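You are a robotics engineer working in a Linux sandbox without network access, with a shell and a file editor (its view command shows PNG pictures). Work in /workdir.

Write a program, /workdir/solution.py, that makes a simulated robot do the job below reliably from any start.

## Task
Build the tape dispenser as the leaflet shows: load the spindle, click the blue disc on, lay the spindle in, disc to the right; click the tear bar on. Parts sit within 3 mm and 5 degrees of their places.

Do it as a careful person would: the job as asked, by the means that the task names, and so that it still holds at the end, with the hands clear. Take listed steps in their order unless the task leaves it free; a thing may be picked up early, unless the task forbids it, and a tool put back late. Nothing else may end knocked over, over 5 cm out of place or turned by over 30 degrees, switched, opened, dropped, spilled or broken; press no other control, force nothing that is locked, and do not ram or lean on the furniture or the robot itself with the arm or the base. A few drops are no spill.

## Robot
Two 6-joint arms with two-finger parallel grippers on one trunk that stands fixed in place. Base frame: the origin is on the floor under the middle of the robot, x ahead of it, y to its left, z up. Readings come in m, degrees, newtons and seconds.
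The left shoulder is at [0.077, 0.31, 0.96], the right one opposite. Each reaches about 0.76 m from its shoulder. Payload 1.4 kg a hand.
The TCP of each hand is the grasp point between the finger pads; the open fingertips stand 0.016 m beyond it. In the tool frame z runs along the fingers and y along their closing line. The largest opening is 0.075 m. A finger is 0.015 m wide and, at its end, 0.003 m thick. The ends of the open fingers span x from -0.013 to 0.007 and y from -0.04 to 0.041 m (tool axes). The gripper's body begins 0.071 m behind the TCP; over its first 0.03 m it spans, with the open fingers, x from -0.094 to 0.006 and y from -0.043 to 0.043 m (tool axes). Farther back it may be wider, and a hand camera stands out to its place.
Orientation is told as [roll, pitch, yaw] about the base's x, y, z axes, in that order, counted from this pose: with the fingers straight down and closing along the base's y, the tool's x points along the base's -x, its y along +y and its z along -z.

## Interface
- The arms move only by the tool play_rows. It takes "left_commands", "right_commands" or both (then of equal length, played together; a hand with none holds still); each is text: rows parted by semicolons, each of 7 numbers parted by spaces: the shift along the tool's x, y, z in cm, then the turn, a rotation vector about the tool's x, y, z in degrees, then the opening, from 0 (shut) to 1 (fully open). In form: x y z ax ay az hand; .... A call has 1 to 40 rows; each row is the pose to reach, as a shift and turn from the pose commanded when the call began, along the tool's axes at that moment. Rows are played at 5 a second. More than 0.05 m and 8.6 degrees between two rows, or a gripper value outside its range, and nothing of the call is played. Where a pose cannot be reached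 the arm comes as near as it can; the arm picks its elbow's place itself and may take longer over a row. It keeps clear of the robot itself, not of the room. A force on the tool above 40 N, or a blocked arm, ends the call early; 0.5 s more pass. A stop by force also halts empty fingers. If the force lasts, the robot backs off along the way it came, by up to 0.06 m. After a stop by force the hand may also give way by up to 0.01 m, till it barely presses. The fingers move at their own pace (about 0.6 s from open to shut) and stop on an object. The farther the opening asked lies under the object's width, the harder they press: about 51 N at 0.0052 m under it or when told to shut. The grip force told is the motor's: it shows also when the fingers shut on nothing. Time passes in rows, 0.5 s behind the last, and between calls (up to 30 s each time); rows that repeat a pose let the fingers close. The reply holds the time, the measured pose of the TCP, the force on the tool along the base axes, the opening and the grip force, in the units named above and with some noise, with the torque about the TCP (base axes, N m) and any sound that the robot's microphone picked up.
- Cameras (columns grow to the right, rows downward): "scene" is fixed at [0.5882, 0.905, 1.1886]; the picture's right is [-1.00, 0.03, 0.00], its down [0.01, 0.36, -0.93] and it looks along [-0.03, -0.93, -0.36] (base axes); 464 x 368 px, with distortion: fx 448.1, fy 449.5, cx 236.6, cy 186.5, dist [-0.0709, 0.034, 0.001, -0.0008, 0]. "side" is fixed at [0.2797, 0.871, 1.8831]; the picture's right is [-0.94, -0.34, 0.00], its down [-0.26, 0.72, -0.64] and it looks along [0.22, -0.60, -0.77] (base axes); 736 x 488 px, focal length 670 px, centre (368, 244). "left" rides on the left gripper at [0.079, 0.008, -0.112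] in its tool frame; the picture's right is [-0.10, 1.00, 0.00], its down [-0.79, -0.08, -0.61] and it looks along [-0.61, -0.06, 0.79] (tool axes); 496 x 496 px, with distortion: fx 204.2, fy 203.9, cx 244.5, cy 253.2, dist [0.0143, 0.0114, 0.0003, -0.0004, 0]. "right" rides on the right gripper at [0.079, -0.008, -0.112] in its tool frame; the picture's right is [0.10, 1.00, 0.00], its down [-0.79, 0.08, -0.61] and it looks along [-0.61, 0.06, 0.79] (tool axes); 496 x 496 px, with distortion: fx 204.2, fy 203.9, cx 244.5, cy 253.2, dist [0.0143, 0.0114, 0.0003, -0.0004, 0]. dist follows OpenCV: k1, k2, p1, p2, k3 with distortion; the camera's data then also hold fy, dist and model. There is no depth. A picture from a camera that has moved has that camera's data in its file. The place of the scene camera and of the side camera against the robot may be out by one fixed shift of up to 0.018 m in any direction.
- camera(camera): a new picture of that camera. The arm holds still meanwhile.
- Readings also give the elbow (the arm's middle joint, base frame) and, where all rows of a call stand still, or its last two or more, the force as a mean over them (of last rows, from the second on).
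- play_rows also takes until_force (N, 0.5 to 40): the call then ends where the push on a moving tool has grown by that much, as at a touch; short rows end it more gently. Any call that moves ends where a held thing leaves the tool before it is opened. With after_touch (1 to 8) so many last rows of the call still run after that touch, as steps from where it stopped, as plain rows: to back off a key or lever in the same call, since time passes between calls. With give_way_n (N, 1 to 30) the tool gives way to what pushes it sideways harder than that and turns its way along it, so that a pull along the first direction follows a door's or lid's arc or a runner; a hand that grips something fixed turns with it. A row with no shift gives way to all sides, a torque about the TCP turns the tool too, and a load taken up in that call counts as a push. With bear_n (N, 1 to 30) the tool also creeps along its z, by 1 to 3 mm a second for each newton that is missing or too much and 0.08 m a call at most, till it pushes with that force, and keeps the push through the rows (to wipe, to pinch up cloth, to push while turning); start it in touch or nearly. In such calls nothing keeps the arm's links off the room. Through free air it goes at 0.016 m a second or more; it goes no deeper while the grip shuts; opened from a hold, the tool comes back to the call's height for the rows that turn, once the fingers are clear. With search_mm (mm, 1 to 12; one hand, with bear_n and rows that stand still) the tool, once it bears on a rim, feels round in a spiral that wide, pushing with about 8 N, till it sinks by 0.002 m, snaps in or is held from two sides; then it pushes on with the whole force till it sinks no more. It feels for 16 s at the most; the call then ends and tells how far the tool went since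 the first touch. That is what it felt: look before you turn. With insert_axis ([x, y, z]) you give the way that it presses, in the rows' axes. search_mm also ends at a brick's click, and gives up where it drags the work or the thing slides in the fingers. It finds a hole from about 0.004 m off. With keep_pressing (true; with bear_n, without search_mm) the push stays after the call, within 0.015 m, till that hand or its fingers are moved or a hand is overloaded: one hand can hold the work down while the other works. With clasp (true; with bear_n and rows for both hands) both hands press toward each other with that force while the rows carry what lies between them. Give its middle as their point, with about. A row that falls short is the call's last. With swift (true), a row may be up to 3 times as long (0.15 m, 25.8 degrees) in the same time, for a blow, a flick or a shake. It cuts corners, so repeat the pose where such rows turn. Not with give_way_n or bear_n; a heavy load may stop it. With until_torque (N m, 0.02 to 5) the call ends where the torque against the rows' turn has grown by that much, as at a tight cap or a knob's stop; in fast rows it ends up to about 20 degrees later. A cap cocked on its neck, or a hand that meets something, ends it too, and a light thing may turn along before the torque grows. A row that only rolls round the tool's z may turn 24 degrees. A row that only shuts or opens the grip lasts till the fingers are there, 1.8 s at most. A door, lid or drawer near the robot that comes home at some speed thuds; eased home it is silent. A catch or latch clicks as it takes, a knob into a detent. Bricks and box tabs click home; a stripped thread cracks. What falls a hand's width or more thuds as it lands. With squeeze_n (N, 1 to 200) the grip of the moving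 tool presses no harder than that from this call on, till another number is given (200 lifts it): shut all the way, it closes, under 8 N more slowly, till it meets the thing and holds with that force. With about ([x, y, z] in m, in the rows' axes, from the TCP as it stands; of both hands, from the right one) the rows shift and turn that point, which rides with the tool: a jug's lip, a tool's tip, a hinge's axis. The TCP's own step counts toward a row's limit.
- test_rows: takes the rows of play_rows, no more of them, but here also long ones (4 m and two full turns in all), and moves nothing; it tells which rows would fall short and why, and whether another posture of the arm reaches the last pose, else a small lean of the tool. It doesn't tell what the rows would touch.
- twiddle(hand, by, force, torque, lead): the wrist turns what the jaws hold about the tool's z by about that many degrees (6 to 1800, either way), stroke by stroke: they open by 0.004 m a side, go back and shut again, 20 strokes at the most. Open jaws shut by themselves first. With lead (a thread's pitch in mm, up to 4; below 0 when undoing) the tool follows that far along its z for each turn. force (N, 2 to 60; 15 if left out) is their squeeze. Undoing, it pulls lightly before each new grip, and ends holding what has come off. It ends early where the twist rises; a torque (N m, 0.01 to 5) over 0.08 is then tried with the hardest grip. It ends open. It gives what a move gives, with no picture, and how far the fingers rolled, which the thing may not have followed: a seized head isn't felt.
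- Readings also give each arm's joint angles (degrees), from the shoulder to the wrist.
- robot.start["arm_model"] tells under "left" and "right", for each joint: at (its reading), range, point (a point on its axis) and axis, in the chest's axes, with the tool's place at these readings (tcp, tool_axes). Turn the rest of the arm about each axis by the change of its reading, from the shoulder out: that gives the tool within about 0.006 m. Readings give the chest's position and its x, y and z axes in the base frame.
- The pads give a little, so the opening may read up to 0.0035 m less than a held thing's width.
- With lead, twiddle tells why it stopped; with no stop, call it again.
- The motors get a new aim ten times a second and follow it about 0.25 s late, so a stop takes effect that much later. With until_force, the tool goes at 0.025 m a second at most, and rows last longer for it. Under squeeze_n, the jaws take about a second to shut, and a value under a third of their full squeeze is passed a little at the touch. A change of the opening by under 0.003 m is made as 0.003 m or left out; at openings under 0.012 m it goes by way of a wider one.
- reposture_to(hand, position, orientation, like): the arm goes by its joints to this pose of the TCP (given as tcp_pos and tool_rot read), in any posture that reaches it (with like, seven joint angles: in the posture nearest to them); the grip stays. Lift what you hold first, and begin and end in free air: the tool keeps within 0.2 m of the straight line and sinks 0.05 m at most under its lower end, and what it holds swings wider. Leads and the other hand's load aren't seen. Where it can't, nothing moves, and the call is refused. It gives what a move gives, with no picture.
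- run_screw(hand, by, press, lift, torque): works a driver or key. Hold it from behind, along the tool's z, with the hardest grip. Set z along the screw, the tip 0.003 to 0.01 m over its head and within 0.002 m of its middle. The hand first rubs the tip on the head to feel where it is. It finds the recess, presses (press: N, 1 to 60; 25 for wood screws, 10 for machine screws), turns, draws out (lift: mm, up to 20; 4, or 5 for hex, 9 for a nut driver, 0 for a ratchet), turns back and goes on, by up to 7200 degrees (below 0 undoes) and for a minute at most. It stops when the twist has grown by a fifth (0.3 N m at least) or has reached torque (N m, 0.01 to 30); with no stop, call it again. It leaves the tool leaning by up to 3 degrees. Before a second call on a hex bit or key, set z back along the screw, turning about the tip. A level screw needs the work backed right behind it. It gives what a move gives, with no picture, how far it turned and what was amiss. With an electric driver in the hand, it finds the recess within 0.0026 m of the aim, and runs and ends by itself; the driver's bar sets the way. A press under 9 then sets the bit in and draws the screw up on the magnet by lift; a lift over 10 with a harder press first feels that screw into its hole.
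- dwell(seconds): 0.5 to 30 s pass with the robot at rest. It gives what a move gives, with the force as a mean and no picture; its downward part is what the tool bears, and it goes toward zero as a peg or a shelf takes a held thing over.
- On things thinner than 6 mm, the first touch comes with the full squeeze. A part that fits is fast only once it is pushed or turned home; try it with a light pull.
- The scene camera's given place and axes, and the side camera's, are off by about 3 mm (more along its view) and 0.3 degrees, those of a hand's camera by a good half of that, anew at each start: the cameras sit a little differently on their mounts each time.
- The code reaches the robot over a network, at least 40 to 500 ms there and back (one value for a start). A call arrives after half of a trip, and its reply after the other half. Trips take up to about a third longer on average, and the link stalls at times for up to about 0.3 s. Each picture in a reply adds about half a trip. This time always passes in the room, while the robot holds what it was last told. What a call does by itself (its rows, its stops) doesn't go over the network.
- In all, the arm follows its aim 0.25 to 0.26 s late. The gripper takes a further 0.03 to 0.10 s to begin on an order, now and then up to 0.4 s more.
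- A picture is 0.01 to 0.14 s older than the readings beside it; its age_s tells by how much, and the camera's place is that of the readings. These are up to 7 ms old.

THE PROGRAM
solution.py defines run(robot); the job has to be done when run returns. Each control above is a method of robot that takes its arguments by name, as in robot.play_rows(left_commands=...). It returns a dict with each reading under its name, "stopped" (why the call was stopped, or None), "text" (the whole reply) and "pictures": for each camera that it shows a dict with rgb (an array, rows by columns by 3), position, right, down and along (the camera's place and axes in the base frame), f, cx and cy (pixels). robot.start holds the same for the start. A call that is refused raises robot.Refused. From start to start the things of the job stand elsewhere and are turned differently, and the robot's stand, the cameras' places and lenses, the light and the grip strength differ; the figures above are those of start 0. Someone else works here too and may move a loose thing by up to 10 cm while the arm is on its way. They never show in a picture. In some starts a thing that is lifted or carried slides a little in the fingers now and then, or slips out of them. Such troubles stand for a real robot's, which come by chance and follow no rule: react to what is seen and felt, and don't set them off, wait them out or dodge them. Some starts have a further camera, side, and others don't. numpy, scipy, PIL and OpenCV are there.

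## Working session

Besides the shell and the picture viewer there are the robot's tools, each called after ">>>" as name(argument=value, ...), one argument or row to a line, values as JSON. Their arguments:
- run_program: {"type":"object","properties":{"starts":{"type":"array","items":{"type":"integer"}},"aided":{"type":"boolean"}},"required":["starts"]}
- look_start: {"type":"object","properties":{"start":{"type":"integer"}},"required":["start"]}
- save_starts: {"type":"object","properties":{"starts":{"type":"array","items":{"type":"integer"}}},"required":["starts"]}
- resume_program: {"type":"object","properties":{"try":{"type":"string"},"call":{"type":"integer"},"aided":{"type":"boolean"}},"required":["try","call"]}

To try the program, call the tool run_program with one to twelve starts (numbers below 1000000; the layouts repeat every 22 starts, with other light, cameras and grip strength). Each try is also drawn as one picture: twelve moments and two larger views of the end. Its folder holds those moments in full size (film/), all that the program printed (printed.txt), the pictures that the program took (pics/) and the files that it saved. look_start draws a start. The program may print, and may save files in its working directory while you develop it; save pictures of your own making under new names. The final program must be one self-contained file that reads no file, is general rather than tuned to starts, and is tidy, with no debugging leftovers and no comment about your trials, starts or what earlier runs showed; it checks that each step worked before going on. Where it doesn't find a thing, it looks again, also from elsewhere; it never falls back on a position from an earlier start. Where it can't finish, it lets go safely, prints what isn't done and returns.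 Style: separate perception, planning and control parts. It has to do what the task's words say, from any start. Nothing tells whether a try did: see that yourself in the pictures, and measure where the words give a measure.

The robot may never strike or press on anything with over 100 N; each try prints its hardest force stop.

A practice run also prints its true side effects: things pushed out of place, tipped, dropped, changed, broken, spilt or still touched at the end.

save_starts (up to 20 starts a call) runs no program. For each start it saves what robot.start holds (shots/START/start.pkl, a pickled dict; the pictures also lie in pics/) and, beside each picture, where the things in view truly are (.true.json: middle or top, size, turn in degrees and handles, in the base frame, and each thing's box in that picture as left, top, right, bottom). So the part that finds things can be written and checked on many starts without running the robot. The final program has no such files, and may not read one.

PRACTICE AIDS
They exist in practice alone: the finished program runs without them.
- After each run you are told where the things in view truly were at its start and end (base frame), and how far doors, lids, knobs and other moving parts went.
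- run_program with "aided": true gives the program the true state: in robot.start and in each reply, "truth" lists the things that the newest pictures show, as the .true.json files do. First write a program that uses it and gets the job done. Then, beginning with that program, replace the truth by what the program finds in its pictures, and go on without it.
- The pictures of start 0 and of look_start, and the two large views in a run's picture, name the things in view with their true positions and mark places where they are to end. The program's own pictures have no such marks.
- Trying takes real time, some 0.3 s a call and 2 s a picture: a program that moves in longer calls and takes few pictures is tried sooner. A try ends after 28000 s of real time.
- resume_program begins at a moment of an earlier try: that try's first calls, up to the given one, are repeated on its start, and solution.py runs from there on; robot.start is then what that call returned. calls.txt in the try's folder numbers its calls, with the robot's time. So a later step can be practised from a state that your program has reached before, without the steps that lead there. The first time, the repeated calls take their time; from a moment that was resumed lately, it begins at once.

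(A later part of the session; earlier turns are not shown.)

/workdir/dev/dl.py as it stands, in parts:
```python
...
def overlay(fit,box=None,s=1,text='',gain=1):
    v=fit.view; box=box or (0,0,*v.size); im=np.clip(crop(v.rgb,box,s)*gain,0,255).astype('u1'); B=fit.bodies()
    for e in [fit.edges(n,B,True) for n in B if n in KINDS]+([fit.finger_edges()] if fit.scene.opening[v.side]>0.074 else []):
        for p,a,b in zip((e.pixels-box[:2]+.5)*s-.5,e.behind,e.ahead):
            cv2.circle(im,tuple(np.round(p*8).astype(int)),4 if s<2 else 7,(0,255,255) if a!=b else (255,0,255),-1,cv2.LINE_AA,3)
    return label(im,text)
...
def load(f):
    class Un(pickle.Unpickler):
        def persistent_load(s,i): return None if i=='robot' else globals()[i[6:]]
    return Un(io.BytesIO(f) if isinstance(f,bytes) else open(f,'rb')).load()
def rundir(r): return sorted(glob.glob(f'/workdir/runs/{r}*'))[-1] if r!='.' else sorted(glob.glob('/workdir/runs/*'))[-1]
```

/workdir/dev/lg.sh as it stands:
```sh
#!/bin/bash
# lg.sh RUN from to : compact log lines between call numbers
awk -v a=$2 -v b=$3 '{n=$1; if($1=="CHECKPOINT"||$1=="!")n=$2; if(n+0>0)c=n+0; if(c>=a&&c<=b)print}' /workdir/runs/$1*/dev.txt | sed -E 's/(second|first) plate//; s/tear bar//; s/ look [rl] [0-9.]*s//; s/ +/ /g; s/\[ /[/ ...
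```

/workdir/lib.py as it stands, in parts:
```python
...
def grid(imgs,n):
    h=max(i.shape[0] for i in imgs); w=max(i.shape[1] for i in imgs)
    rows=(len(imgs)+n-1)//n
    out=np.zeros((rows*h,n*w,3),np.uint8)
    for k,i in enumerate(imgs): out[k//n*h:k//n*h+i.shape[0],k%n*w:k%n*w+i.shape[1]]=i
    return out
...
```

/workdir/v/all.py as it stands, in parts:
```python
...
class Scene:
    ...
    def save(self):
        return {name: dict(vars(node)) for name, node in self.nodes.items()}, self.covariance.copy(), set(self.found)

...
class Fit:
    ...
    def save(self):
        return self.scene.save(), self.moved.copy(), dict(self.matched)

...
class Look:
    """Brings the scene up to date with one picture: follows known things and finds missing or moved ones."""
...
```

>>> run_program(
  starts=[1012,1013,1014,1015,1016,1017,1018,1019,1020,1021,1022],
  aided=true,
)

```text
start 1012: the program ran to its end; ended at 847 s after 404 calls; force stops 0; side effects: none; picture: runs/050_start1012/film.png
truly, at the start (base frame, m): dispenser base middle [0.514, -0.053, 0.798], turned -92.0 degrees; side plate middle [0.535, -0.192, 0.804], turned -90.0 degrees; side plate middle [0.535, -0.248, 0.804], turned -90.0 degrees; tape spindle middle [0.441, 0.104, 0.827], turned 88.0 degrees; red tape roll middle [0.433, 0.326, 0.773], turned -178.0 degrees; yellow tape roll middle [0.575, 0.317, 0.774], turned -59.0 degrees; spacer ring middle [0.565, 0.15, 0.771], turned -90.0 degrees; blue end disc middle [0.445, -0.22, 0.773], turned -90.0 degrees; tear bar middle [0.37, -0.22, 0.765], turned -90.0 degrees; side plate board middle [0.465, -0.22, 0.762], turned -90.0 degrees; tape roll board middle [0.5, 0.21, 0.772], turned -90.0 degrees
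truly, at the end (base frame, m): dispenser base middle [0.514, -0.053, 0.798], turned -92.0 degrees; side plate middle [0.547, -0.103, 0.808], turned -92.0 degrees; side plate middle [0.551, -0.005, 0.808], turned -92.0 degrees; tape spindle middle [0.549, -0.055, 0.837], turned -2.0 degrees; red tape roll middle [0.549, -0.038, 0.837], turned -2.0 degrees; yellow tape roll middle [0.549, -0.072, 0.837], turned 178.0 degrees; spacer ring middle [0.549, -0.055, 0.837], turned 178.0 degrees; blue end disc middle [0.547, -0.092, 0.837], turned 178.0 degrees; tear bar middle [0.426, -0.05, 0.846], turned -92.0 degrees; side plate board middle [0.465, -0.22, 0.762], turned -90.0 degrees
Setback: the tear bar doesn't go in
The tape dispenser is built.

start 1013: the program ran to its end; ended at 774 s after 433 calls; force stops 0; side effects: none; picture: runs/050_start1013/film.png
truly, at the start (base frame, m): dispenser base middle [0.532, 0.041, 0.798], turned 86.0 degrees; side plate middle [0.485, -0.142, 0.804], turned -90.0 degrees; side plate middle [0.485, -0.198, 0.804], turned -90.0 degrees; tape spindle middle [0.327, 0.158, 0.827], turned -8.0 degrees; red tape roll middle [0.301, 0.324, 0.768], turned 173.0 degrees; yellow tape roll middle [0.471, 0.353, 0.774], turned -166.0 degrees; spacer ring middle [0.498, 0.199, 0.771], turned -94.0 degrees; blue end disc middle [0.395, -0.17, 0.773], turned -90.0 degrees; tear bar middle [0.302, -0.148, 0.765], turned -118.0 degrees; tape roll board middle [0.437, 0.263, 0.772], turned -94.0 degrees; side plate board middle [0.415, -0.17, 0.762], turned -90.0 degrees
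truly, at the end (base frame, m): dispenser base middle [0.532, 0.041, 0.798], turned 85.0 degrees; side plate middle [0.501, 0.092, 0.808], turned -95.0 degrees; side plate middle [0.493, -0.005, 0.808], turned -94.0 degrees; tape spindle middle [0.497, 0.044, 0.837], turned 175.0 degrees; red tape roll middle [0.496, 0.027, 0.837], turned -5.0 degrees; yellow tape roll middle [0.499, 0.061, 0.837], turned -5.0 degrees; spacer ring middle [0.498, 0.044, 0.837], turned -5.0 degrees; blue end disc middle [0.501, 0.081, 0.837], turned -5.0 degrees; tear bar middle [0.62, 0.034, 0.846], turned -95.0 degrees; tape roll board middle [0.438, 0.263, 0.772], turned -94.0 degrees
truly, parts that move: perfume bottle trigger turns from 0 (shut) to 16 (open) degrees: -0 at the start, -0 to -0 on the way, -0 at the end
Setback: the left arm was halted: stopped in row 7 (left hand): the held thing left the tool; the commanded pose is now the measured one
The tape dispenser is built.

start 1014: the program ran to its end; ended at 846 s after 418 calls; force stops 0; side effects: none; picture: runs/050_start1014/film.png
truly, at the start (base frame, m): dispenser base middle [0.413, 0.04, 0.798], turned -84.0 degrees; side plate middle [0.45, -0.137, 0.804], turned -93.0 degrees; side plate middle [0.447, -0.193, 0.804], turned -93.0 degrees; tape spindle middle [0.297, 0.199, 0.827], turned -82.0 degrees; red tape roll middle [0.333, 0.387, 0.772], turned -149.0 degrees; yellow tape roll middle [0.464, 0.326, 0.778], turned -89.0 degrees; spacer ring middle [0.466, 0.206, 0.771], turned -89.0 degrees; blue end disc middle [0.359, -0.161, 0.773], turned -93.0 degrees; tear bar middle [0.241, -0.186, 0.759], turned -93.0 degrees; side plate board middle [0.379, -0.162, 0.762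], turned -93.0 degrees; tape roll board middle [0.4, 0.265, 0.772], turned -89.0 degrees; tape dispenser leaflet middle [0.712, 0.219, 0.883], turned -87.0 degrees
truly, at the end (base frame, m): dispenser base middle [0.413, 0.04, 0.798], turned -84.0 degrees; side plate middle [0.453, -0.005, 0.808], turned -84.0 degrees; side plate middle [0.443, 0.092, 0.808], turned -84.0 degrees; tape spindle middle [0.448, 0.043, 0.837], turned -174.0 degrees; red tape roll middle [0.446, 0.06, 0.837], turned 6.0 degrees; yellow tape roll middle [0.449, 0.026, 0.837], turned -174.0 degrees; spacer ring middle [0.447, 0.043, 0.837], turned -174.0 degrees; blue end disc middle [0.451, 0.006, 0.837], turned -174.0 degrees; tear bar middle [0.325, 0.03, 0.846], turned 96.0 degrees; tape roll board middle [0.4, 0.265, 0.772], turned -89.0 degrees; side plate board middle [0.379, -0.162, 0.762], turned -93.0 degrees
Setback: the left arm was halted: stopped in row 7 (left hand): the held thing left the tool; the commanded pose is now the measured one
The tape dispenser is built.

start 1015: the program ran to its end; ended at 534 s after 299 calls; force stops 0; side effects: none; picture: runs/050_start1015/film.png
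truly, at the start (base frame, m): dispenser base middle [0.426, 0.026, 0.798], turned -69.0 degrees; side plate middle [0.435, -0.142, 0.804], turned -90.0 degrees; side plate middle [0.435, -0.198, 0.804], turned -90.0 degrees; tape spindle middle [0.34, 0.2, 0.827], turned -90.0 degrees; red tape roll middle [0.333, 0.392, 0.772], turned 27.0 degrees; yellow tape roll middle [0.465, 0.32, 0.778], turned -90.0 degrees; spacer ring middle [0.465, 0.2, 0.771], turned -90.0 degrees; blue end disc middle [0.345, -0.17, 0.773], turned -90.0 degrees; tear bar middle [0.259, -0.242, 0.765], turned -107.0 degrees; tape roll board middle [0.4, 0.26, 0.772], turned -90.0 degrees; side plate board middle [0.365, -0.17, 0.762], turned -90.0 degrees; bagged beige trousers middle [0.652, -0.423, 0.779], turned -103.0 degrees; folded sarong middle [0.653, -0.424, 0.759], turned -103.0 degrees; open laundry bag middle [0.665, -0.427, 0.771]; tape dispenser leaflet middle [0.721, 0.177, 0.883], turned -84.0 degrees
truly, at the end (base frame, m): dispenser base middle [0.426, 0.026, 0.798], turned -69.0 degrees; side plate middle [0.477, -0.007, 0.808], turned -69.0 degrees; side plate middle [0.441, 0.084, 0.808], turned -69.0 degrees; tape spindle middle [0.459, 0.038, 0.837], turned -158.0 degrees; red tape roll middle [0.453, 0.054, 0.837], turned -158.0 degrees; yellow tape roll middle [0.465, 0.022, 0.837], turned -158.0 degrees; spacer ring middle [0.459, 0.038, 0.837], turned -158.0 degrees; blue end disc middle [0.473, 0.004, 0.837], turned -158.0 degrees; tear bar middle [0.344, -0.006, 0.846], turned -69.0 degrees; tape roll board middle [0.4, 0.26, 0.772], turned -90.0 degrees; side plate board middle [0.365, -0.17, 0.762], turned -90.0 degrees
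The tape dispenser is built.

start 1016: the program ran to its end; ended at 849 s after 446 calls; force stops 0; side effects: none; picture: runs/050_start1016/film.png
truly, at the start (base frame, m): dispenser base middle [0.545, 0.021, 0.798], turned -93.0 degrees; side plate middle [0.485, -0.142, 0.804], turned -90.0 degrees; side plate middle [0.485, -0.198, 0.804], turned -90.0 degrees; tape spindle middle [0.338, 0.157, 0.827], turned 161.0 degrees; red tape roll middle [0.326, 0.336, 0.771], turned -140.0 degrees; yellow tape roll middle [0.524, 0.396, 0.772], turned 93.0 degrees; spacer ring middle [0.515, 0.2, 0.771], turned -90.0 degrees; blue end disc middle [0.395, -0.17, 0.773], turned -90.0 degrees; tear bar middle [0.273, -0.184, 0.759], turned -80.0 degrees; tape roll board middle [0.45, 0.26, 0.772], turned -90.0 degrees; side plate board middle [0.415, -0.17, 0.762], turned -90.0 degrees
truly, at the end (base frame, m): dispenser base middle [0.545, 0.021, 0.798], turned -93.0 degrees; side plate middle [0.576, -0.029, 0.808], turned -93.0 degrees; side plate middle [0.583, 0.068, 0.808], turned -93.0 degrees; tape spindle middle [0.58, 0.019, 0.837], turned 176.0 degrees; red tape roll middle [0.581, 0.036, 0.837], turned 176.0 degrees; yellow tape roll middle [0.579, 0.002, 0.837], turned -4.0 degrees; spacer ring middle [0.58, 0.019, 0.837], turned 176.0 degrees; blue end disc middle [0.577, -0.018, 0.837], turned 176.0 degrees; tear bar middle [0.457, 0.027, 0.846], turned 87.0 degrees; tape roll board middle [0.45, 0.26, 0.772], turned -90.0 degrees; side plate board middle [0.415, -0.17, 0.762], turned -90.0 degrees
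Setback: the first plate sticks on its way in
The tape dispenser is built.

start 1017: the program ran to its end; ended at 594 s after 306 calls; force stops 0; side effects: none; picture: runs/050_start1017/film.png
truly, at the start (base frame, m): dispenser base middle [0.46, -0.032, 0.798], turned 108.0 degrees; side plate middle [0.485, -0.192, 0.804], turned -90.0 degrees; side plate middle [0.485, -0.248, 0.804], turned -90.0 degrees; tape spindle middle [0.39, 0.15, 0.827], turned -90.0 degrees; red tape roll middle [0.386, 0.327, 0.772], turned 14.0 degrees; yellow tape roll middle [0.516, 0.342, 0.772], turned -177.0 degrees; spacer ring middle [0.515, 0.15, 0.771], turned -90.0 degrees; blue end disc middle [0.395, -0.22, 0.773], turned -90.0 degrees; tear bar middle [0.322, -0.199, 0.765], turned 97.0 degrees; side plate board middle [0.415, -0.22, 0.762], turned -90.0 degrees; tape roll board middle [0.45, 0.21, 0.772], turned -90.0 degrees
truly, at the end (base frame, m): dispenser base middle [0.46, -0.032, 0.798], turned 108.0 degrees; side plate middle [0.411, 0.003, 0.808], turned -72.0 degrees; side plate middle [0.443, -0.09, 0.808], turned -72.0 degrees; tape spindle middle [0.427, -0.042, 0.837], turned 19.0 degrees; red tape roll middle [0.432, -0.059, 0.837], turned 19.0 degrees; yellow tape roll middle [0.421, -0.026, 0.837], turned -161.0 degrees; spacer ring middle [0.427, -0.042, 0.837], turned 19.0 degrees; blue end disc middle [0.415, -0.007, 0.837], turned 19.0 degrees; tear bar middle [0.543, -0.004, 0.846], turned 109.0 degrees; side plate board middle [0.415, -0.22, 0.762], turned -90.0 degrees; tape roll board middle [0.45, 0.21, 0.772], turned -90.0 degrees
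The tape dispenser is built.

start 1018: the program ran to its end; ended at 558 s after 193 calls; force stops 0; side effects: none; picture: runs/050_start1018/film.png
truly, at the start (base frame, m): dispenser base middle [0.543, -0.048, 0.798], turned -96.0 degrees; side plate middle [0.535, -0.192, 0.804], turned -90.0 degrees; side plate middle [0.535, -0.248, 0.804], turned -90.0 degrees; tape spindle middle [0.426, 0.159, 0.827], turned -94.0 degrees; red tape roll middle [0.35, 0.304, 0.768], turned -165.0 degrees; yellow tape roll middle [0.583, 0.319, 0.774], turned -80.0 degrees; spacer ring middle [0.55, 0.15, 0.771], turned -94.0 degrees; blue end disc middle [0.445, -0.22, 0.773], turned -90.0 degrees; tear bar middle [0.332, -0.269, 0.759], turned 92.0 degrees; tape roll board middle [0.489, 0.214, 0.772], turned -94.0 degrees; side plate board middle [0.465, -0.22, 0.762], turned -90.0 degrees
truly, at the end (base frame, m): dispenser base middle [0.543, -0.048, 0.798], turned -96.0 degrees; side plate middle [0.535, -0.192, 0.804], turned -90.0 degrees; side plate middle [0.535, -0.248, 0.804], turned -90.0 degrees; tape spindle middle [0.426, 0.159, 0.827], turned -94.0 degrees; red tape roll middle [0.35, 0.304, 0.768], turned -165.0 degrees; yellow tape roll middle [0.583, 0.319, 0.774], turned -80.0 degrees; spacer ring middle [0.55, 0.15, 0.771], turned -94.0 degrees; blue end disc middle [0.445, -0.22, 0.773], turned -90.0 degrees; tear bar middle [0.332, -0.269, 0.759], turned 92.0 degrees; side plate board middle [0.465, -0.22, 0.762], turned -90.0 degrees
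Setback: can't see the first plate, plate board, roll board, spacer, spindle, tear bar
Setback: can't see the first plate, second plate
Setback: can't see the first plate, second plate
Setback: can't see the first plate, second plate
Setback: can't see the first plate, second plate
Setback: can't see the first plate, second plate
Setback: can't see the first plate, second plate
Setback: can't see the first plate, second plate
Not done: stand a side plate in the left slot; stand a side plate in the right slot; put the red roll on the spindle; put the spacer on the spindle; put the yellow roll on the spindle; click the blue disc on; lay the spindle in, disc to the right; click the tear bar on

start 1019: the program ran to its end; ended at 575 s after 313 calls; force stops 0; side effects: none; picture: runs/050_start1019/film.png
truly, at the start (base frame, m): dispenser base middle [0.484, -0.054, 0.798], turned -94.0 degrees; side plate middle [0.485, -0.242, 0.804], turned -90.0 degrees; side plate middle [0.485, -0.298, 0.804], turned -90.0 degrees; tape spindle middle [0.39, 0.1, 0.827], turned -90.0 degrees; red tape roll middle [0.349, 0.226, 0.775], turned -27.0 degrees; yellow tape roll middle [0.526, 0.284, 0.773], turned 114.0 degrees; spacer ring middle [0.515, 0.1, 0.771], turned -90.0 degrees; blue end disc middle [0.393, -0.228, 0.773], turned -4.0 degrees; tear bar middle [0.286, -0.253, 0.764], turned 15.0 degrees; side plate board middle [0.415, -0.27, 0.762], turned -90.0 degrees; tape roll board middle [0.45, 0.16, 0.772], turned -90.0 degrees
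truly, at the end (base frame, m): dispenser base middle [0.484, -0.054, 0.798], turned -94.0 degrees; side plate middle [0.523, -0.007, 0.808], turned -94.0 degrees; side plate middle [0.516, -0.105, 0.808], turned -94.0 degrees; tape spindle middle [0.52, -0.057, 0.837], turned 176.0 degrees; red tape roll middle [0.52, -0.04, 0.837], turned 176.0 degrees; yellow tape roll middle [0.518, -0.074, 0.837], turned -4.0 degrees; spacer ring middle [0.52, -0.057, 0.837], turned 176.0 degrees; blue end disc middle [0.517, -0.094, 0.837], turned 176.0 degrees; tear bar middle [0.396, -0.048, 0.846], turned 86.0 degrees; side plate board middle [0.415, -0.27, 0.762], turned -90.0 degrees
The tape dispenser is built.

start 1020: the program ran to its end; ended at 760 s after 386 calls; force stops 0; side effects: none; picture: runs/050_start1020/film.png
truly, at the start (base frame, m): dispenser base middle [0.555, -0.135, 0.798], turned 90.0 degrees; side plate middle [0.535, -0.292, 0.804], turned -90.0 degrees; side plate middle [0.535, -0.348, 0.804], turned -90.0 degrees; tape spindle middle [0.367, 0.007, 0.819], turned 53.0 degrees; red tape roll middle [0.415, 0.197, 0.775], turned -5.0 degrees; yellow tape roll middle [0.582, 0.227, 0.774], turned 97.0 degrees; spacer ring middle [0.565, 0.05, 0.771], turned -90.0 degrees; blue end disc middle [0.445, -0.32, 0.773], turned -90.0 degrees; tear bar middle [0.359, -0.415, 0.759], turned -171.0 degrees; side plate board middle [0.465, -0.32, 0.762], turned -90.0 degrees; tape roll board middle [0.5, 0.11, 0.772], turned -90.0 degrees
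truly, at the end (base frame, m): dispenser base middle [0.555, -0.135, 0.798], turned 90.0 degrees; side plate middle [0.52, -0.184, 0.808], turned -90.0 degrees; side plate middle [0.52, -0.086, 0.808], turned -90.0 degrees; tape spindle middle [0.52, -0.135, 0.837], turned 0.0 degrees; red tape roll middle [0.52, -0.152, 0.837], turned 0.0 degrees; yellow tape roll middle [0.52, -0.118, 0.837], turned 0.0 degrees; spacer ring middle [0.52, -0.135, 0.837], turned 0.0 degrees; blue end disc middle [0.52, -0.098, 0.837], turned 0.0 degrees; tear bar middle [0.643, -0.135, 0.846], turned -90.0 degrees; side plate board middle [0.465, -0.32, 0.762], turned -90.0 degrees
The tape dispenser is built.

start 1021: the program ran to its end; ended at 893 s after 432 calls; force stops 0; side effects: none; picture: runs/050_start1021/film.png
truly, at the start (base frame, m): dispenser base middle [0.501, 0.002, 0.798], turned -89.0 degrees; side plate middle [0.485, -0.142, 0.804], turned -90.0 degrees; side plate middle [0.485, -0.198, 0.804], turned -90.0 degrees; tape spindle middle [0.316, 0.14, 0.819], turned -2.0 degrees; red tape roll middle [0.403, 0.3, 0.777], turned 4.0 degrees; yellow tape roll middle [0.515, 0.32, 0.778], turned -90.0 degrees; spacer ring middle [0.515, 0.2, 0.771], turned -90.0 degrees; blue end disc middle [0.395, -0.17, 0.773], turned -90.0 degrees; tear bar middle [0.304, -0.267, 0.759], turned -18.0 degrees; side plate board middle [0.415, -0.17, 0.762], turned -90.0 degrees; tape roll board middle [0.45, 0.26, 0.772], turned -90.0 degrees
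truly, at the end (base frame, m): dispenser base middle [0.501, 0.002, 0.798], turned -89.0 degrees; side plate middle [0.537, -0.045, 0.808], turned -89.0 degrees; side plate middle [0.536, 0.052, 0.808], turned -89.0 degrees; tape spindle middle [0.537, 0.002, 0.837], turned 1.0 degrees; red tape roll middle [0.536, 0.02, 0.837], turned -179.0 degrees; yellow tape roll middle [0.537, -0.014, 0.837], turned -179.0 degrees; spacer ring middle [0.537, 0.003, 0.837], turned -179.0 degrees; blue end disc middle [0.537, -0.034, 0.837], turned -179.0 degrees; tear bar middle [0.413, 0.001, 0.846], turned 90.0 degrees; tape roll board middle [0.45, 0.26, 0.772], turned -90.0 degrees; side plate board middle [0.415, -0.17, 0.762], turned -90.0 degrees
Setback: the right hand doesn't get in line
The tape dispenser is built.

start 1022: the program ran to its end; ended at 437 s after 213 calls; force stops 0; side effects: none; picture: runs/050_start1022/film.png
truly, at the start (base frame, m): dispenser base middle [0.44, -0.03, 0.798], turned -90.0 degrees; side plate middle [0.435, -0.192, 0.804], turned -90.0 degrees; side plate middle [0.435, -0.248, 0.804], turned -90.0 degrees; tape spindle middle [0.296, 0.099, 0.827], turned 86.0 degrees; red tape roll middle [0.295, 0.227, 0.774], turned 92.0 degrees; yellow tape roll middle [0.463, 0.366, 0.767], turned 20.0 degrees; spacer ring middle [0.465, 0.15, 0.771], turned -90.0 degrees; blue end disc middle [0.345, -0.248, 0.773], turned 176.0 degrees; tear bar middle [0.344, -0.15, 0.765], turned 72.0 degrees; side plate board middle [0.365, -0.22, 0.762], turned -90.0 degrees; tape roll board middle [0.4, 0.21, 0.772], turned -90.0 degrees
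truly, at the end (base frame, m): dispenser base middle [0.44, -0.03, 0.798], turned -90.0 degrees; side plate middle [0.475, 0.018, 0.808], turned -90.0 degrees; side plate middle [0.493, -0.078, 0.807], turned -91.0 degrees; tape spindle middle [0.341, 0.149, 0.837], turned 101.0 degrees; red tape roll middle [0.295, 0.227, 0.774], turned 92.0 degrees; yellow tape roll middle [0.463, 0.366, 0.767], turned 20.0 degrees; spacer ring middle [0.465, 0.15, 0.771], turned -90.0 degrees; blue end disc middle [0.345, -0.248, 0.773], turned 176.0 degrees; tear bar middle [0.34, -0.15, 0.765], turned 90.0 degrees; tape roll board middle [0.4, 0.21, 0.772], turned -90.0 degrees; side plate board middle [0.365, -0.22, 0.762], turned -90.0 degrees
Setback: the right arm was halted: stopped in row 10 (right hand): the held thing left the tool; the commanded pose is now the measured one
Setback: the second plate has moved
Setback: the right arm was halted: stopped in row 6 (right hand): the held thing left the tool; the commanded pose is now the measured one
Setback: the fingers didn't close on the second plate
Not done: stand a side plate in the right slot; put the red roll on the spindle; put the spacer on the spindle; put the yellow roll on the spindle; click the blue disc on; lay the spindle in, disc to the right; click the tear bar on
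```

```bash
cd /workdir/dev; export OMP_NUM_THREADS=1 OPENBLAS_NUM_THREADS=1; ./lg.sh 050_start1018 1 70 140 | head -30; cat > t34.py <<'E'
from dl import *
r=rundir(sys.argv[1]); ims=[]
PAL=np.array([(120,80,200),(200,160,100),(0,170,90),(0,80,255),(255,0,0),(255,255,0),(255,255,230),(0,0,0),(140,140,140),(200,200,210),(60,60,60)],'u1')
for n in map(int,sys.argv[2:]):
    b,p,side,w,sc,tr=load(f'{r}/looks/{n:03d}.pkl'); L=Look(sc,p,side); v=L.view
    m=PAL[v.colours.argmax(-1)]; m[v.colours.max(-1)<0.3]=(255,0,255)
    ims+= [overlay(L.fit,text=str(n)),m]
save('a',grid(ims,4 if len(ims)>4 else 2))
E
rm -f ../v/a.png; python t34.py 050_start1018 5 8
```

```text
 5 
 8 MISSED {'plate board', 'roll board', 'spindle', 'yellow roll', 'spacer'} 
 11 
 14 MISSED {'', 'plate board', 'roll board', 'spindle', 'yellow roll', 'spacer'} 
 17 
 20 MISSED {'', 'plate board', 'roll board', 'yellow roll', 'spacer', 'second plate'} 
 23 
 26 MISSED {'', 'plate board', 'roll board', 'spindle', 'spacer'} 
SETBACK can't see the , plate board, roll board, spacer, spindle, 
CHECKPOINT 26 STEP socket #0 t=105s
 28 MISSED {'yellow roll'} 
 31 spindle 56/0.75 roll board 111/0.55 te [-0.4 -5.4 -0.2] low 758 tilt 0/1
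CHECKPOINT 31 STEP left slot #0 t=125s
 33 0/0.00 
 36 0/0.00 MISSED {'spindle', 'roll board'} 
 39 0/0.00 
 42 0/0.00 MISSED {'spindle', 'roll board', 'yellow roll'} 
 45 0/0.00 
 48 0/0.00 MISSED {'spindle', 'roll board', 'yellow roll'} 
 51 0/0.00 
 54 0/0.00 MISSED {'roll board', 'yellow roll'} 
SETBACK can't see the , second plate
CHECKPOINT 54 STEP left slot #1 t=197s
 56 0/0.00 MISSED {'spindle', 'roll board', 'yellow roll'} 
 59 0/0.00 
 62 0/0.00 MISSED {'spindle', 'roll board', 'yellow roll'} 
 65 0/0.00 
 68 0/0.00 MISSED {'roll board', 'yellow roll'} 
```

View /workdir/v/a.png

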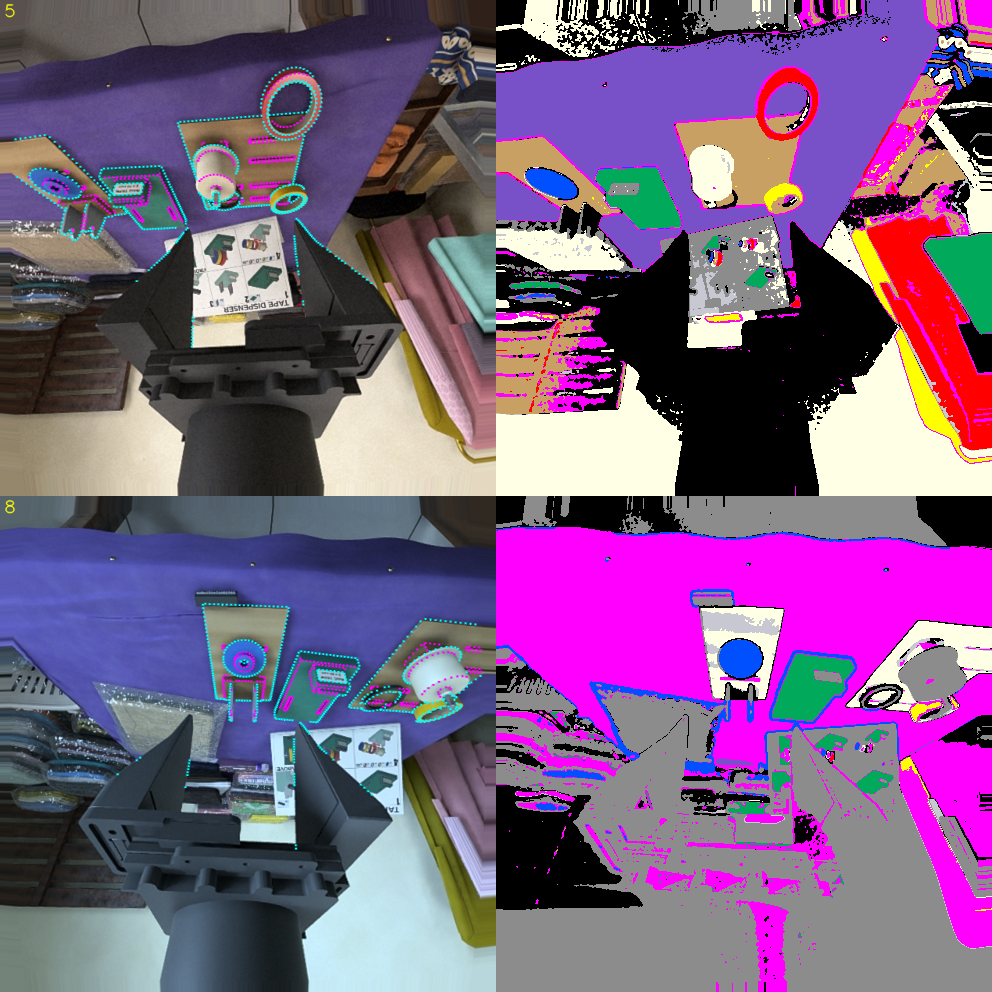

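```bash
cd /workdir; wc -l src/*.py; cat src/d_vision.py
```

```text
   156 src/a_geometry.py
   276 src/b_models.py
   233 src/c_filter.py
   261 src/d_vision.py
   261 src/e_finder.py
   355 src/f_planning.py
   260 src/g_arm.py
   228 src/h_hands.py
   169 src/i_job.py
  2199 total


# Ranges of log(red / green), log(blue / green) and log(green), after balancing the picture on the cloth.
COLOUR_RANGES = {
    CLOTH: ((0.08, 0.33), (0.36, 0.9), (0, 6)),
    WOOD: ((0.125, 0.38), (-0.6, -0.195), (0, 6)),
    GREEN: ((-2, -0.27), (-0.45, 0.12), (0, 6)),
    BLUE: ((-2, -0.08), (0.25, 1.2), (0, 6)),
    RED: ((0.36, 3), (-0.35, 0.3), (0, 6)),
    YELLOW: ((0.0, 0.5), (-4, -0.55), (0, 6)),
    CREAM: ((-0.04, 0.125), (-0.26, -0.02), (4.45, 6)),
    BLACK: ((-0.16, 0.16), (-0.2, 0.22), (0, 4.8)),
    GREY: ((-0.22, 0.1), (-0.12, 0.22), (3.7, 5.5)),
    STEEL: ((-0.15, 0.13), (-0.23, 0.2), (4.2, 6)),
    HAND: ((-0.12, 0.12), (-0.17, 0.17), (0, 5)),
}
RED_SHEEN = (0.14, 0.5), (-0.11, 0.1), (4.9, 6)
BLACK_SHADE = (-0.1, 0.24), (0, 0.5), (0, 3.62)
CLOTH_RGB = np.array([96, 78, 136], "f4")


def colour_maps(rgb):
    """For each pixel and each colour, how well they agree (0 to 1)."""

    def features(image):
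        logs = np.log(np.maximum(image, 0) + 6)
        return logs[..., 0] - logs[..., 1], logs[..., 2] - logs[..., 1], logs[..., 1]

    def agreement(values, ranges):
        depth = np.min([np.minimum(v - low, high - v) for v, (low, high) in zip(values, ranges)], 0)
        return np.clip(depth / 0.04 + 0.5, 0, 1)

    smooth = cv2.GaussianBlur(rgb, (0, 0), 0.7)
    cloth = agreement(features(smooth), COLOUR_RANGES[CLOTH]) > 0.5
    if cloth.sum() > 2000:
        gain = CLOTH_RGB / np.median(smooth[cloth], 0)
        smooth = smooth * gain / gain[1]
    values = features(smooth)
    maps = np.stack([agreement(values, COLOUR_RANGES[colour]) for colour in range(HAND + 1)], -1).astype("f4")
    maps[..., RED] = np.maximum(maps[..., RED], agreement(values, RED_SHEEN))
    maps[..., BLACK] = np.maximum(maps[..., BLACK], agreement(values, BLACK_SHADE))
    maps[..., CLOTH] *= 1 - maps[..., BLACK]
    return maps


class View:
    """An undistorted picture of a hand camera. Points and rays are in the camera's axes."""

    def __init__(self, picture, side, scene):
        self.side, self.camera = side, side + " camera"
        self.focal = np.array([picture["f"], picture.get("fy", picture["f"])])
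        self.centre = np.array([picture["cx"], picture["cy"]])
        self.size = np.array(picture["rgb"].shape[1::-1])
        matrix = np.r_[np.c_[np.diag(self.focal), self.centre], [Z]]
        maps = cv2.initUndistortRectifyMap(matrix, np.array(picture.get("dist", np.zeros(5)), float), None, matrix,
                                           tuple(self.size), cv2.CV_32FC1)
        self.rgb = cv2.remap(picture["rgb"].astype("f4"), *maps, cv2.INTER_CUBIC, borderMode=cv2.BORDER_REPLICATE)
        self.colours = colour_maps(self.rgb)
        self.hands = {hand: hand_shape(scene.opening[hand], hand) for hand in SIDES}
        self.beyond = ~self.shows(np.stack(maps, -1), 3)
        self.hidden = self.beyond | self.render([(self.hands[side], scene.relative(side, self.camera))])

    def project(self, points):
        return points[..., :2] / np.maximum(points[..., 2:], 1e-3) * self.focal + self.centre

    def rays(self, pixels):
        return unit(np.c_[(pixels - self.centre) / self.focal, np.ones(len(pixels))])

    def shows(self, pixels, border=0):
        return ((pixels >= border) & (pixels <= self.size - 1 - border)).all(-1)

    def lookup(self, image, pixels):
        column, row = np.moveaxis(np.clip(np.round(pixels), 0, self.size - 1).astype(int), -1, 0)
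        return image[row, column]

    def cast(self, bodies, rays):
        """The range, the colour and the body's number where each ray first meets one of the bodies."""
        ranges, colours, owners = np.full(len(rays), FAR), np.full(len(rays), CLOTH), np.full(len(rays), -1)
        for number, (shape, T) in enumerate(bodies):
            middle = T[:3, :3] @ shape.middle + T[:3, 3]
            outside = middle @ middle - shape.radius**2
            near = np.flatnonzero(rays @ middle > (np.sqrt(outside) if outside > 0 else -FAR))
            if len(near):
                reach, colour = shape.cast(-T[:3, 3] @ T[:3, :3], rays[near] @ T[:3, :3])
                first = reach < ranges[near]
                ranges[near[first]], colours[near[first]], owners[near[first]] = reach[first], colour[first], number
        return ranges, colours, owners

    def render(self, bodies, step=3):
        """A mask of the pixels that the bodies cover."""
        rows, columns = np.mgrid[1:self.size[1]:step, 1:self.size[0]:step]
        covered = self.cast(bodies, self.rays(np.c_[columns.ravel(), rows.ravel()]))[2] >= 0
        mask = np.kron(covered.reshape(rows.shape), np.ones((step, step), bool))
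        return np.pad(mask, (0, step), "edge")[:self.size[1], :self.size[0]]


class Edges:
    """Points on the edges of one frame's shape, with the places in the picture that may belong to each."""

    def __init__(self, name, points, pixels, normals, behind, ahead, outward):
        self.name, self.points, self.pixels, self.normals = name, points, pixels, normals
        self.behind, self.ahead, self.outward = behind, ahead, outward
        self.places = self.merits = self.width = None

    def keep(self, chosen):
        fields = self.points, self.pixels, self.normals, self.behind, self.ahead, self.outward
        return Edges(self.name, *(field[chosen] for field in fields))

    def search(self, view, reach, avoid):
        """Looks along each normal for steps in the picture, best with the expected colours on either side."""
        steps = np.arange(-reach - 3, reach + 3.01, 0.5)
        grid = (self.pixels[:, None] + steps[:, None] * self.normals[:, None]).astype("f4")
        along = (self.normals[:, None, ::-1] * (1, -1)).astype("f4")
        profile = sum(cv2.remap(view.rgb, grid + k * along, None, cv2.INTER_CUBIC, borderMode=cv2.BORDER_REPLICATE)
                      for k in (-1, 0, 1)) / 3
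        slope, expected, peak = np.zeros((3,) + profile.shape[:2])
        slope[:, 2:-2] = np.linalg.norm(profile[:, 4:] + profile[:, 3:-1] - profile[:, 1:-3] - profile[:, :-4], axis=2) / 3
        colours, each = view.lookup(view.colours, grid), np.arange(len(grid))
        behind, ahead = colours[each, :, self.behind], colours[each, :, self.ahead]
        change = np.maximum(behind[:, :-8] - behind[:, 8:], 0) + np.maximum(ahead[:, 8:] - ahead[:, :-8], 0)
        crease = np.maximum(behind[:, :-8], behind[:, 8:]) / 2
        expected[:, 4:-4] = np.where((self.behind != self.ahead)[:, None], change**2 / 4, crease) + 0.02
        peak[:, 6:-6] = (slope[:, 6:-6] >= slope[:, 5:-7]) & (slope[:, 6:-6] > slope[:, 7:-5])
        merit = peak * expected * slope**2 / (slope**2 + 64) * ~view.lookup(avoid, grid)
        best = np.clip(np.argsort(-merit, 1)[:, :4], 1, len(steps) - 2)
        before, at, after = (slope[each[:, None], best + k] for k in (-1, 0, 1))
        fraction = np.clip(0.5 * (before - after) / np.minimum(before - 2 * at + after, -1e-6), -0.5, 0.5)
        self.places = steps[best] + fraction / 2 + np.sum(self.normals * self.pixels, 1)[:, None]
        self.merits = merit[each[:, None], best]
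        return self

    def pull(self, pixels, width):
        """How far each point is drawn along its normal, and how surely (0 to 1)."""
        gaps = self.places - np.sum(self.normals * pixels, 1)[:, None]
        weights = self.merits * np.exp(-0.5 * (gaps / width) ** 2)
        total = weights.sum(1)
        return (weights * gaps).sum(1) / (total + 1e-12), total / (total + 0.1)


class Fit:
    """Fits the scene to the edges in one picture. The filter's covariance changes only at commit."""

    STAGES = ((30, (14, 10, 7, 5)), (10, (5, 3.5, 2.5, 1.8)), (3, (1.4, 1.0, 0.7, 0.7)))
    FINGERS = finger_outline()

    def __init__(self, scene, view):
        self.scene, self.view, self.matched = scene, view, {}
        self.moved = np.zeros(len(scene.covariance))
        self.information = np.zeros_like(scene.covariance)

    def save(self):
        return self.scene.save(), self.moved.copy(), dict(self.matched)

    def restore(self, saved):
        self.scene.restore(saved[0])
        self.moved, self.matched = saved[1].copy(), dict(saved[2])

    def put(self, name, parent, local, deviation):
        self.scene.put(name, parent, local, deviation)
        self.moved[self.scene.nodes[name].slot] = 0

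    def bodies(self):
        scene, view = self.scene, self.view
        shapes = {name: KINDS[name].shape for name in scene.known()} | view.hands
        return {name: (shape, scene.relative(name, view.camera)) for name, shape in shapes.items()}

    def in_picture(self, shape, T, spacing):
        """A shape's edge points within the picture: in its own axes, as pixels, their normals and ranges."""
        eye = -T[:3, 3] @ T[:3, :3]
        points, directions = shape.edges(spacing * np.linalg.norm(eye - shape.middle) / self.view.focal[0], eye)
        seen = apply(T, points)
        pixels = self.view.project(seen)
        along = self.view.project(apply(T, points + 1e-4 * directions)) - pixels + 1e-12
        good = (seen[:, 2] > 0.03) & self.view.shows(pixels, 4) & ~self.view.lookup(self.view.beyond, pixels)
        return points[good], pixels[good], unit(along[good, ::-1] * (1, -1)), np.linalg.norm(seen[good], axis=1)

    def edges(self, name, bodies, creases):
        """The thing's edges that should be in sight."""
        points, pixels, normals, ranges = self.in_picture(*bodies[name], 3)
        beside = pixels + np.multiply.outer((-0.02, 0.02, -1.5, 1.5, -3.5, 3.5), normals)
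        hits = self.view.cast(list(bodies.values()), self.view.rays(beside.reshape(-1, 2)))
        reach, colours, owners = (field.reshape(6, -1) for field in hits)
        seen = (reach[:2].max(0) > ranges - 0.4 * MM) & (np.abs(reach[:2] - ranges).min(0) < MM)
        own = owners == list(bodies).index(name)
        plain = (colours[2:] == colours[2]).all(0)
        outline = (colours[0] != colours[1]) & (colours[2] != colours[3])
        useful = (colours[2:4] != HAND).all(0) & (outline | (plain & creases))
        edges = Edges(name, points, pixels, normals, colours[2], colours[3], 1.0 * own[2] - own[3])
        return edges.keep(seen & useful)

    def finger_edges(self):
        points, directions = self.FINGERS.edges(2 * MM)
        T = self.scene.relative(self.view.side, self.view.camera)
        pixels = self.view.project(apply(T, points))
        normals = unit((self.view.project(apply(T, points + 1e-4 * directions)) - pixels)[:, ::-1] * (1, -1))
        ahead = self.view.lookup(self.view.colours, pixels + 6 * normals).argmax(1)
        edges = Edges(self.view.side, points, pixels, normals, np.full(len(points), HAND), ahead, np.ones(len(points)))
        return edges.keep(ahead <= CREAM)

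    def equations(self, edges):
        """What the edges say on the twist of their frame against the camera."""
        T = self.scene.relative(edges.name, self.view.camera)
        seen = apply(T, edges.points)
        gaps, sureness = edges.pull(self.view.project(seen), edges.width)
        scaled = edges.normals * self.view.focal / seen[:, 2:]
        slope = np.c_[scaled, -np.sum(scaled * seen[:, :2], 1) / seen[:, 2]] @ T[:3, :3]
        rows = np.c_[slope, np.cross(edges.points, slope), edges.outward, edges.outward * np.linalg.norm(slope, axis=1)]
        weights = sureness / (edges.width**2 * (1 + sureness.sum() / 100))
        matrix, vector = rows.T @ (rows * weights[:, None]), rows.T @ (weights * gaps)
        # An outline may look wider or narrower all round by a fraction of a pixel, and be so by a fraction of a mm.
        share = matrix[:6, 6:] @ np.linalg.inv(matrix[6:, 6:] + np.diag([0.3**-2, (0.2 * MM) ** -2]))
        return matrix[:6, :6] - share @ matrix[6:, :6], vector[:6] - share @ vector[6:]

    def solve(self, active, widths):
        scene = self.scene
        rows = {name: scene.sensitivity(name, self.view.camera) for name in self.matched}
        for width in widths:
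            for edges in active:
                edges.width = width
            self.information, pull = np.zeros_like(scene.covariance), np.zeros_like(self.moved)
            for name, edges in self.matched.items():
                matrix, vector = self.equations(edges)
                self.information += rows[name].T @ matrix @ rows[name]
                pull += rows[name].T @ vector
            moved = np.linalg.solve(np.eye(len(pull)) + scene.covariance @ self.information,
                                    scene.covariance @ (pull + self.information @ self.moved))
            scene.nudge(moved - self.moved)
            self.moved = moved

    def run(self, names, first_stage=1, fingers=False):
        """Draws these things onto their edges, from coarse to fine. What was matched before keeps its say."""
        view = self.view
        for reach, widths in self.STAGES[first_stage:]:
            bodies = self.bodies()
            active = [self.edges(name, bodies, creases=reach < 5) for name in names]
            active = [edges.search(view, reach, view.hidden) for edges in active if len(edges.points) > 5]
            if fingers and len((edges := self.finger_edges()).points) > 20:
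                active.append(edges.search(view, min(reach, 10), view.beyond))
            self.drop(names)
            self.matched |= {edges.name: edges for edges in active}
            self.solve(active, widths)

    def drop(self, names):
        self.matched = {name: edges for name, edges in self.matched.items() if name not in names}

    def support(self, names, creases=False):
        """For each edge point of these things that should be in sight, how surely it is there."""
        bodies, sure = self.bodies(), [np.zeros(0)]
        for edges in (self.edges(name, bodies, creases) for name in names):
            if len(edges.points):
                sureness = edges.search(self.view, 3, self.view.hidden).pull(edges.pixels, 0.8)[1]
                inward = -np.where(edges.outward < 0, -1, 1)[:, None] * edges.normals
                own, each = np.where(edges.outward < 0, edges.ahead, edges.behind), np.arange(len(sureness))
                colour = [self.view.lookup(self.view.colours, edges.pixels + k * inward)[each, own] for k in (1, 2, 3)]
                sure.append(sureness * (0.3 + 0.7 * np.max(colour, 0)))
        return np.concatenate(sure)

    def commit(self):
        covariance = self.scene.covariance
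        covariance = np.linalg.solve(np.eye(len(covariance)) + covariance @ self.information, covariance)
        self.scene.covariance = (covariance + covariance.T) / 2
```

```bash
cd /workdir; cat dev/dl.py dev/t34.py dev/build.sh dev/full.py; ls runs | tail -30
```

```text
import sys, glob, pickle, types, time
sys.path.insert(0,'/workdir')
import lib
from lib import save, grid, label, crop
exec(compile(''.join(open(f).read() for f in sorted(glob.glob('/workdir/src/*.py'))),'/workdir/v/all.py','exec'))
open('/workdir/v/all.py','w').write(''.join(open(f).read() for f in sorted(glob.glob('/workdir/src/*.py'))))
np.set_printoptions(precision=2,suppress=True,linewidth=200)
U=np.array([1000]*3+[1/DEG]*3)
def survey(i): return pickle.load(open(glob.glob(f'/workdir/runs/00[78]_start{i}/log.pkl')[0],'rb'))
def pics(L): return [list(r['pictures'].items())[0] for n,k,r in L if n=='camera']
TN={'dispenser base':('base',.0485),'side plate board':('plate board',.012),'tape roll board':('roll board',.022),'side plate':('plate',.0465),'blue end disc':('disc',.007),'red tape roll':('red roll',0),'yellow tape roll':('yellow roll',0),'spacer ring':('spacer',0),'tape spindle':('spindle',.0695),'tear bar':('tear bar',.0075)}
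def true_poses(tr):
    out={}
    for t in tr:
        if t['name'] in TN:
            n,h=TN[t['name']]
            if n=='plate': n='second plate' if 'first plate' in out else 'first plate'
            R=turn(Z,t['yaw']+90)
            if n=='tear bar' and t['tilt']>60: R=R@turn(Y,90)
            T=pose(p=t['centre'])@R@shift(z=-h)
            if n in FIXTURES: T[2,3]=0.75
            out[n]=(T,t['tilt'])
    return out
def overlay(fit,box=None,s=1,text='',gain=1):
    v=fit.view; box=box or (0,0,*v.size); im=np.clip(crop(v.rgb,box,s)*gain,0,255).astype('u1'); B=fit.bodies()
    for e in [fit.edges(n,B,True) for n in B if n in KINDS]+([fit.finger_edges()] if fit.scene.opening[v.side]>0.074 else []):
        for p,a,b in zip((e.pixels-box[:2]+.5)*s-.5,e.behind,e.ahead):
            cv2.circle(im,tuple(np.round(p*8).astype(int)),4 if s<2 else 7,(0,255,255) if a!=b else (255,0,255),-1,cv2.LINE_AA,3)
    return label(im,text)
def set_arm(sc,side,p): sc.read_arm(side,camera_pose(p)@inverse(sc.mounts[side]))
new_scene=Scene
import io
def load(f):
    class Un(pickle.Unpickler):
        def persistent_load(s,i): return None if i=='robot' else globals()[i[6:]]
    return Un(io.BytesIO(f) if isinstance(f,bytes) else open(f,'rb')).load()
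def rundir(r): return sorted(glob.glob(f'/workdir/runs/{r}*'))[-1] if r!='.' else sorted(glob.glob('/workdir/runs/*'))[-1]
from dl import *
r=rundir(sys.argv[1]); ims=[]
PAL=np.array([(120,80,200),(200,160,100),(0,170,90),(0,80,255),(255,0,0),(255,255,0),(255,255,230),(0,0,0),(140,140,140),(200,200,210),(60,60,60)],'u1')
for n in map(int,sys.argv[2:]):
    b,p,side,w,sc,tr=load(f'{r}/looks/{n:03d}.pkl'); L=Look(sc,p,side); v=L.view
    m=PAL[v.colours.argmax(-1)]; m[v.colours.max(-1)<0.3]=(255,0,255)
    ims+= [overlay(L.fit,text=str(n)),m]
save('a',grid(ims,4 if len(ims)>4 else 2))
#!/bin/bash
cd /workdir; cat src/*.py ${1:+dev/harness.py dev/$1} > solution.py; python -m py_compile solution.py
def run(robot):
    Job.ATTEMPTS = 7; Fitting.TRIES = 7
    try: Job(Recorder(robot)).run()
    except Exception: _tb.print_exc()
    say('END t=%.0fs' % (_time.time() - _T0))
042_start53
042_start55
042_start56
042_start76
042_start80
042_start81
042_start85
042_start89
042_start96
043_start51
044_start51
045_start51
045_start53
045_start81
045_start96
046_start51
047_start81
048_start80
049_start96
050_start1012
050_start1013
050_start1014
050_start1015
050_start1016
050_start1017
050_start1018
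050_start1019
050_start1020
050_start1021
050_start1022
```

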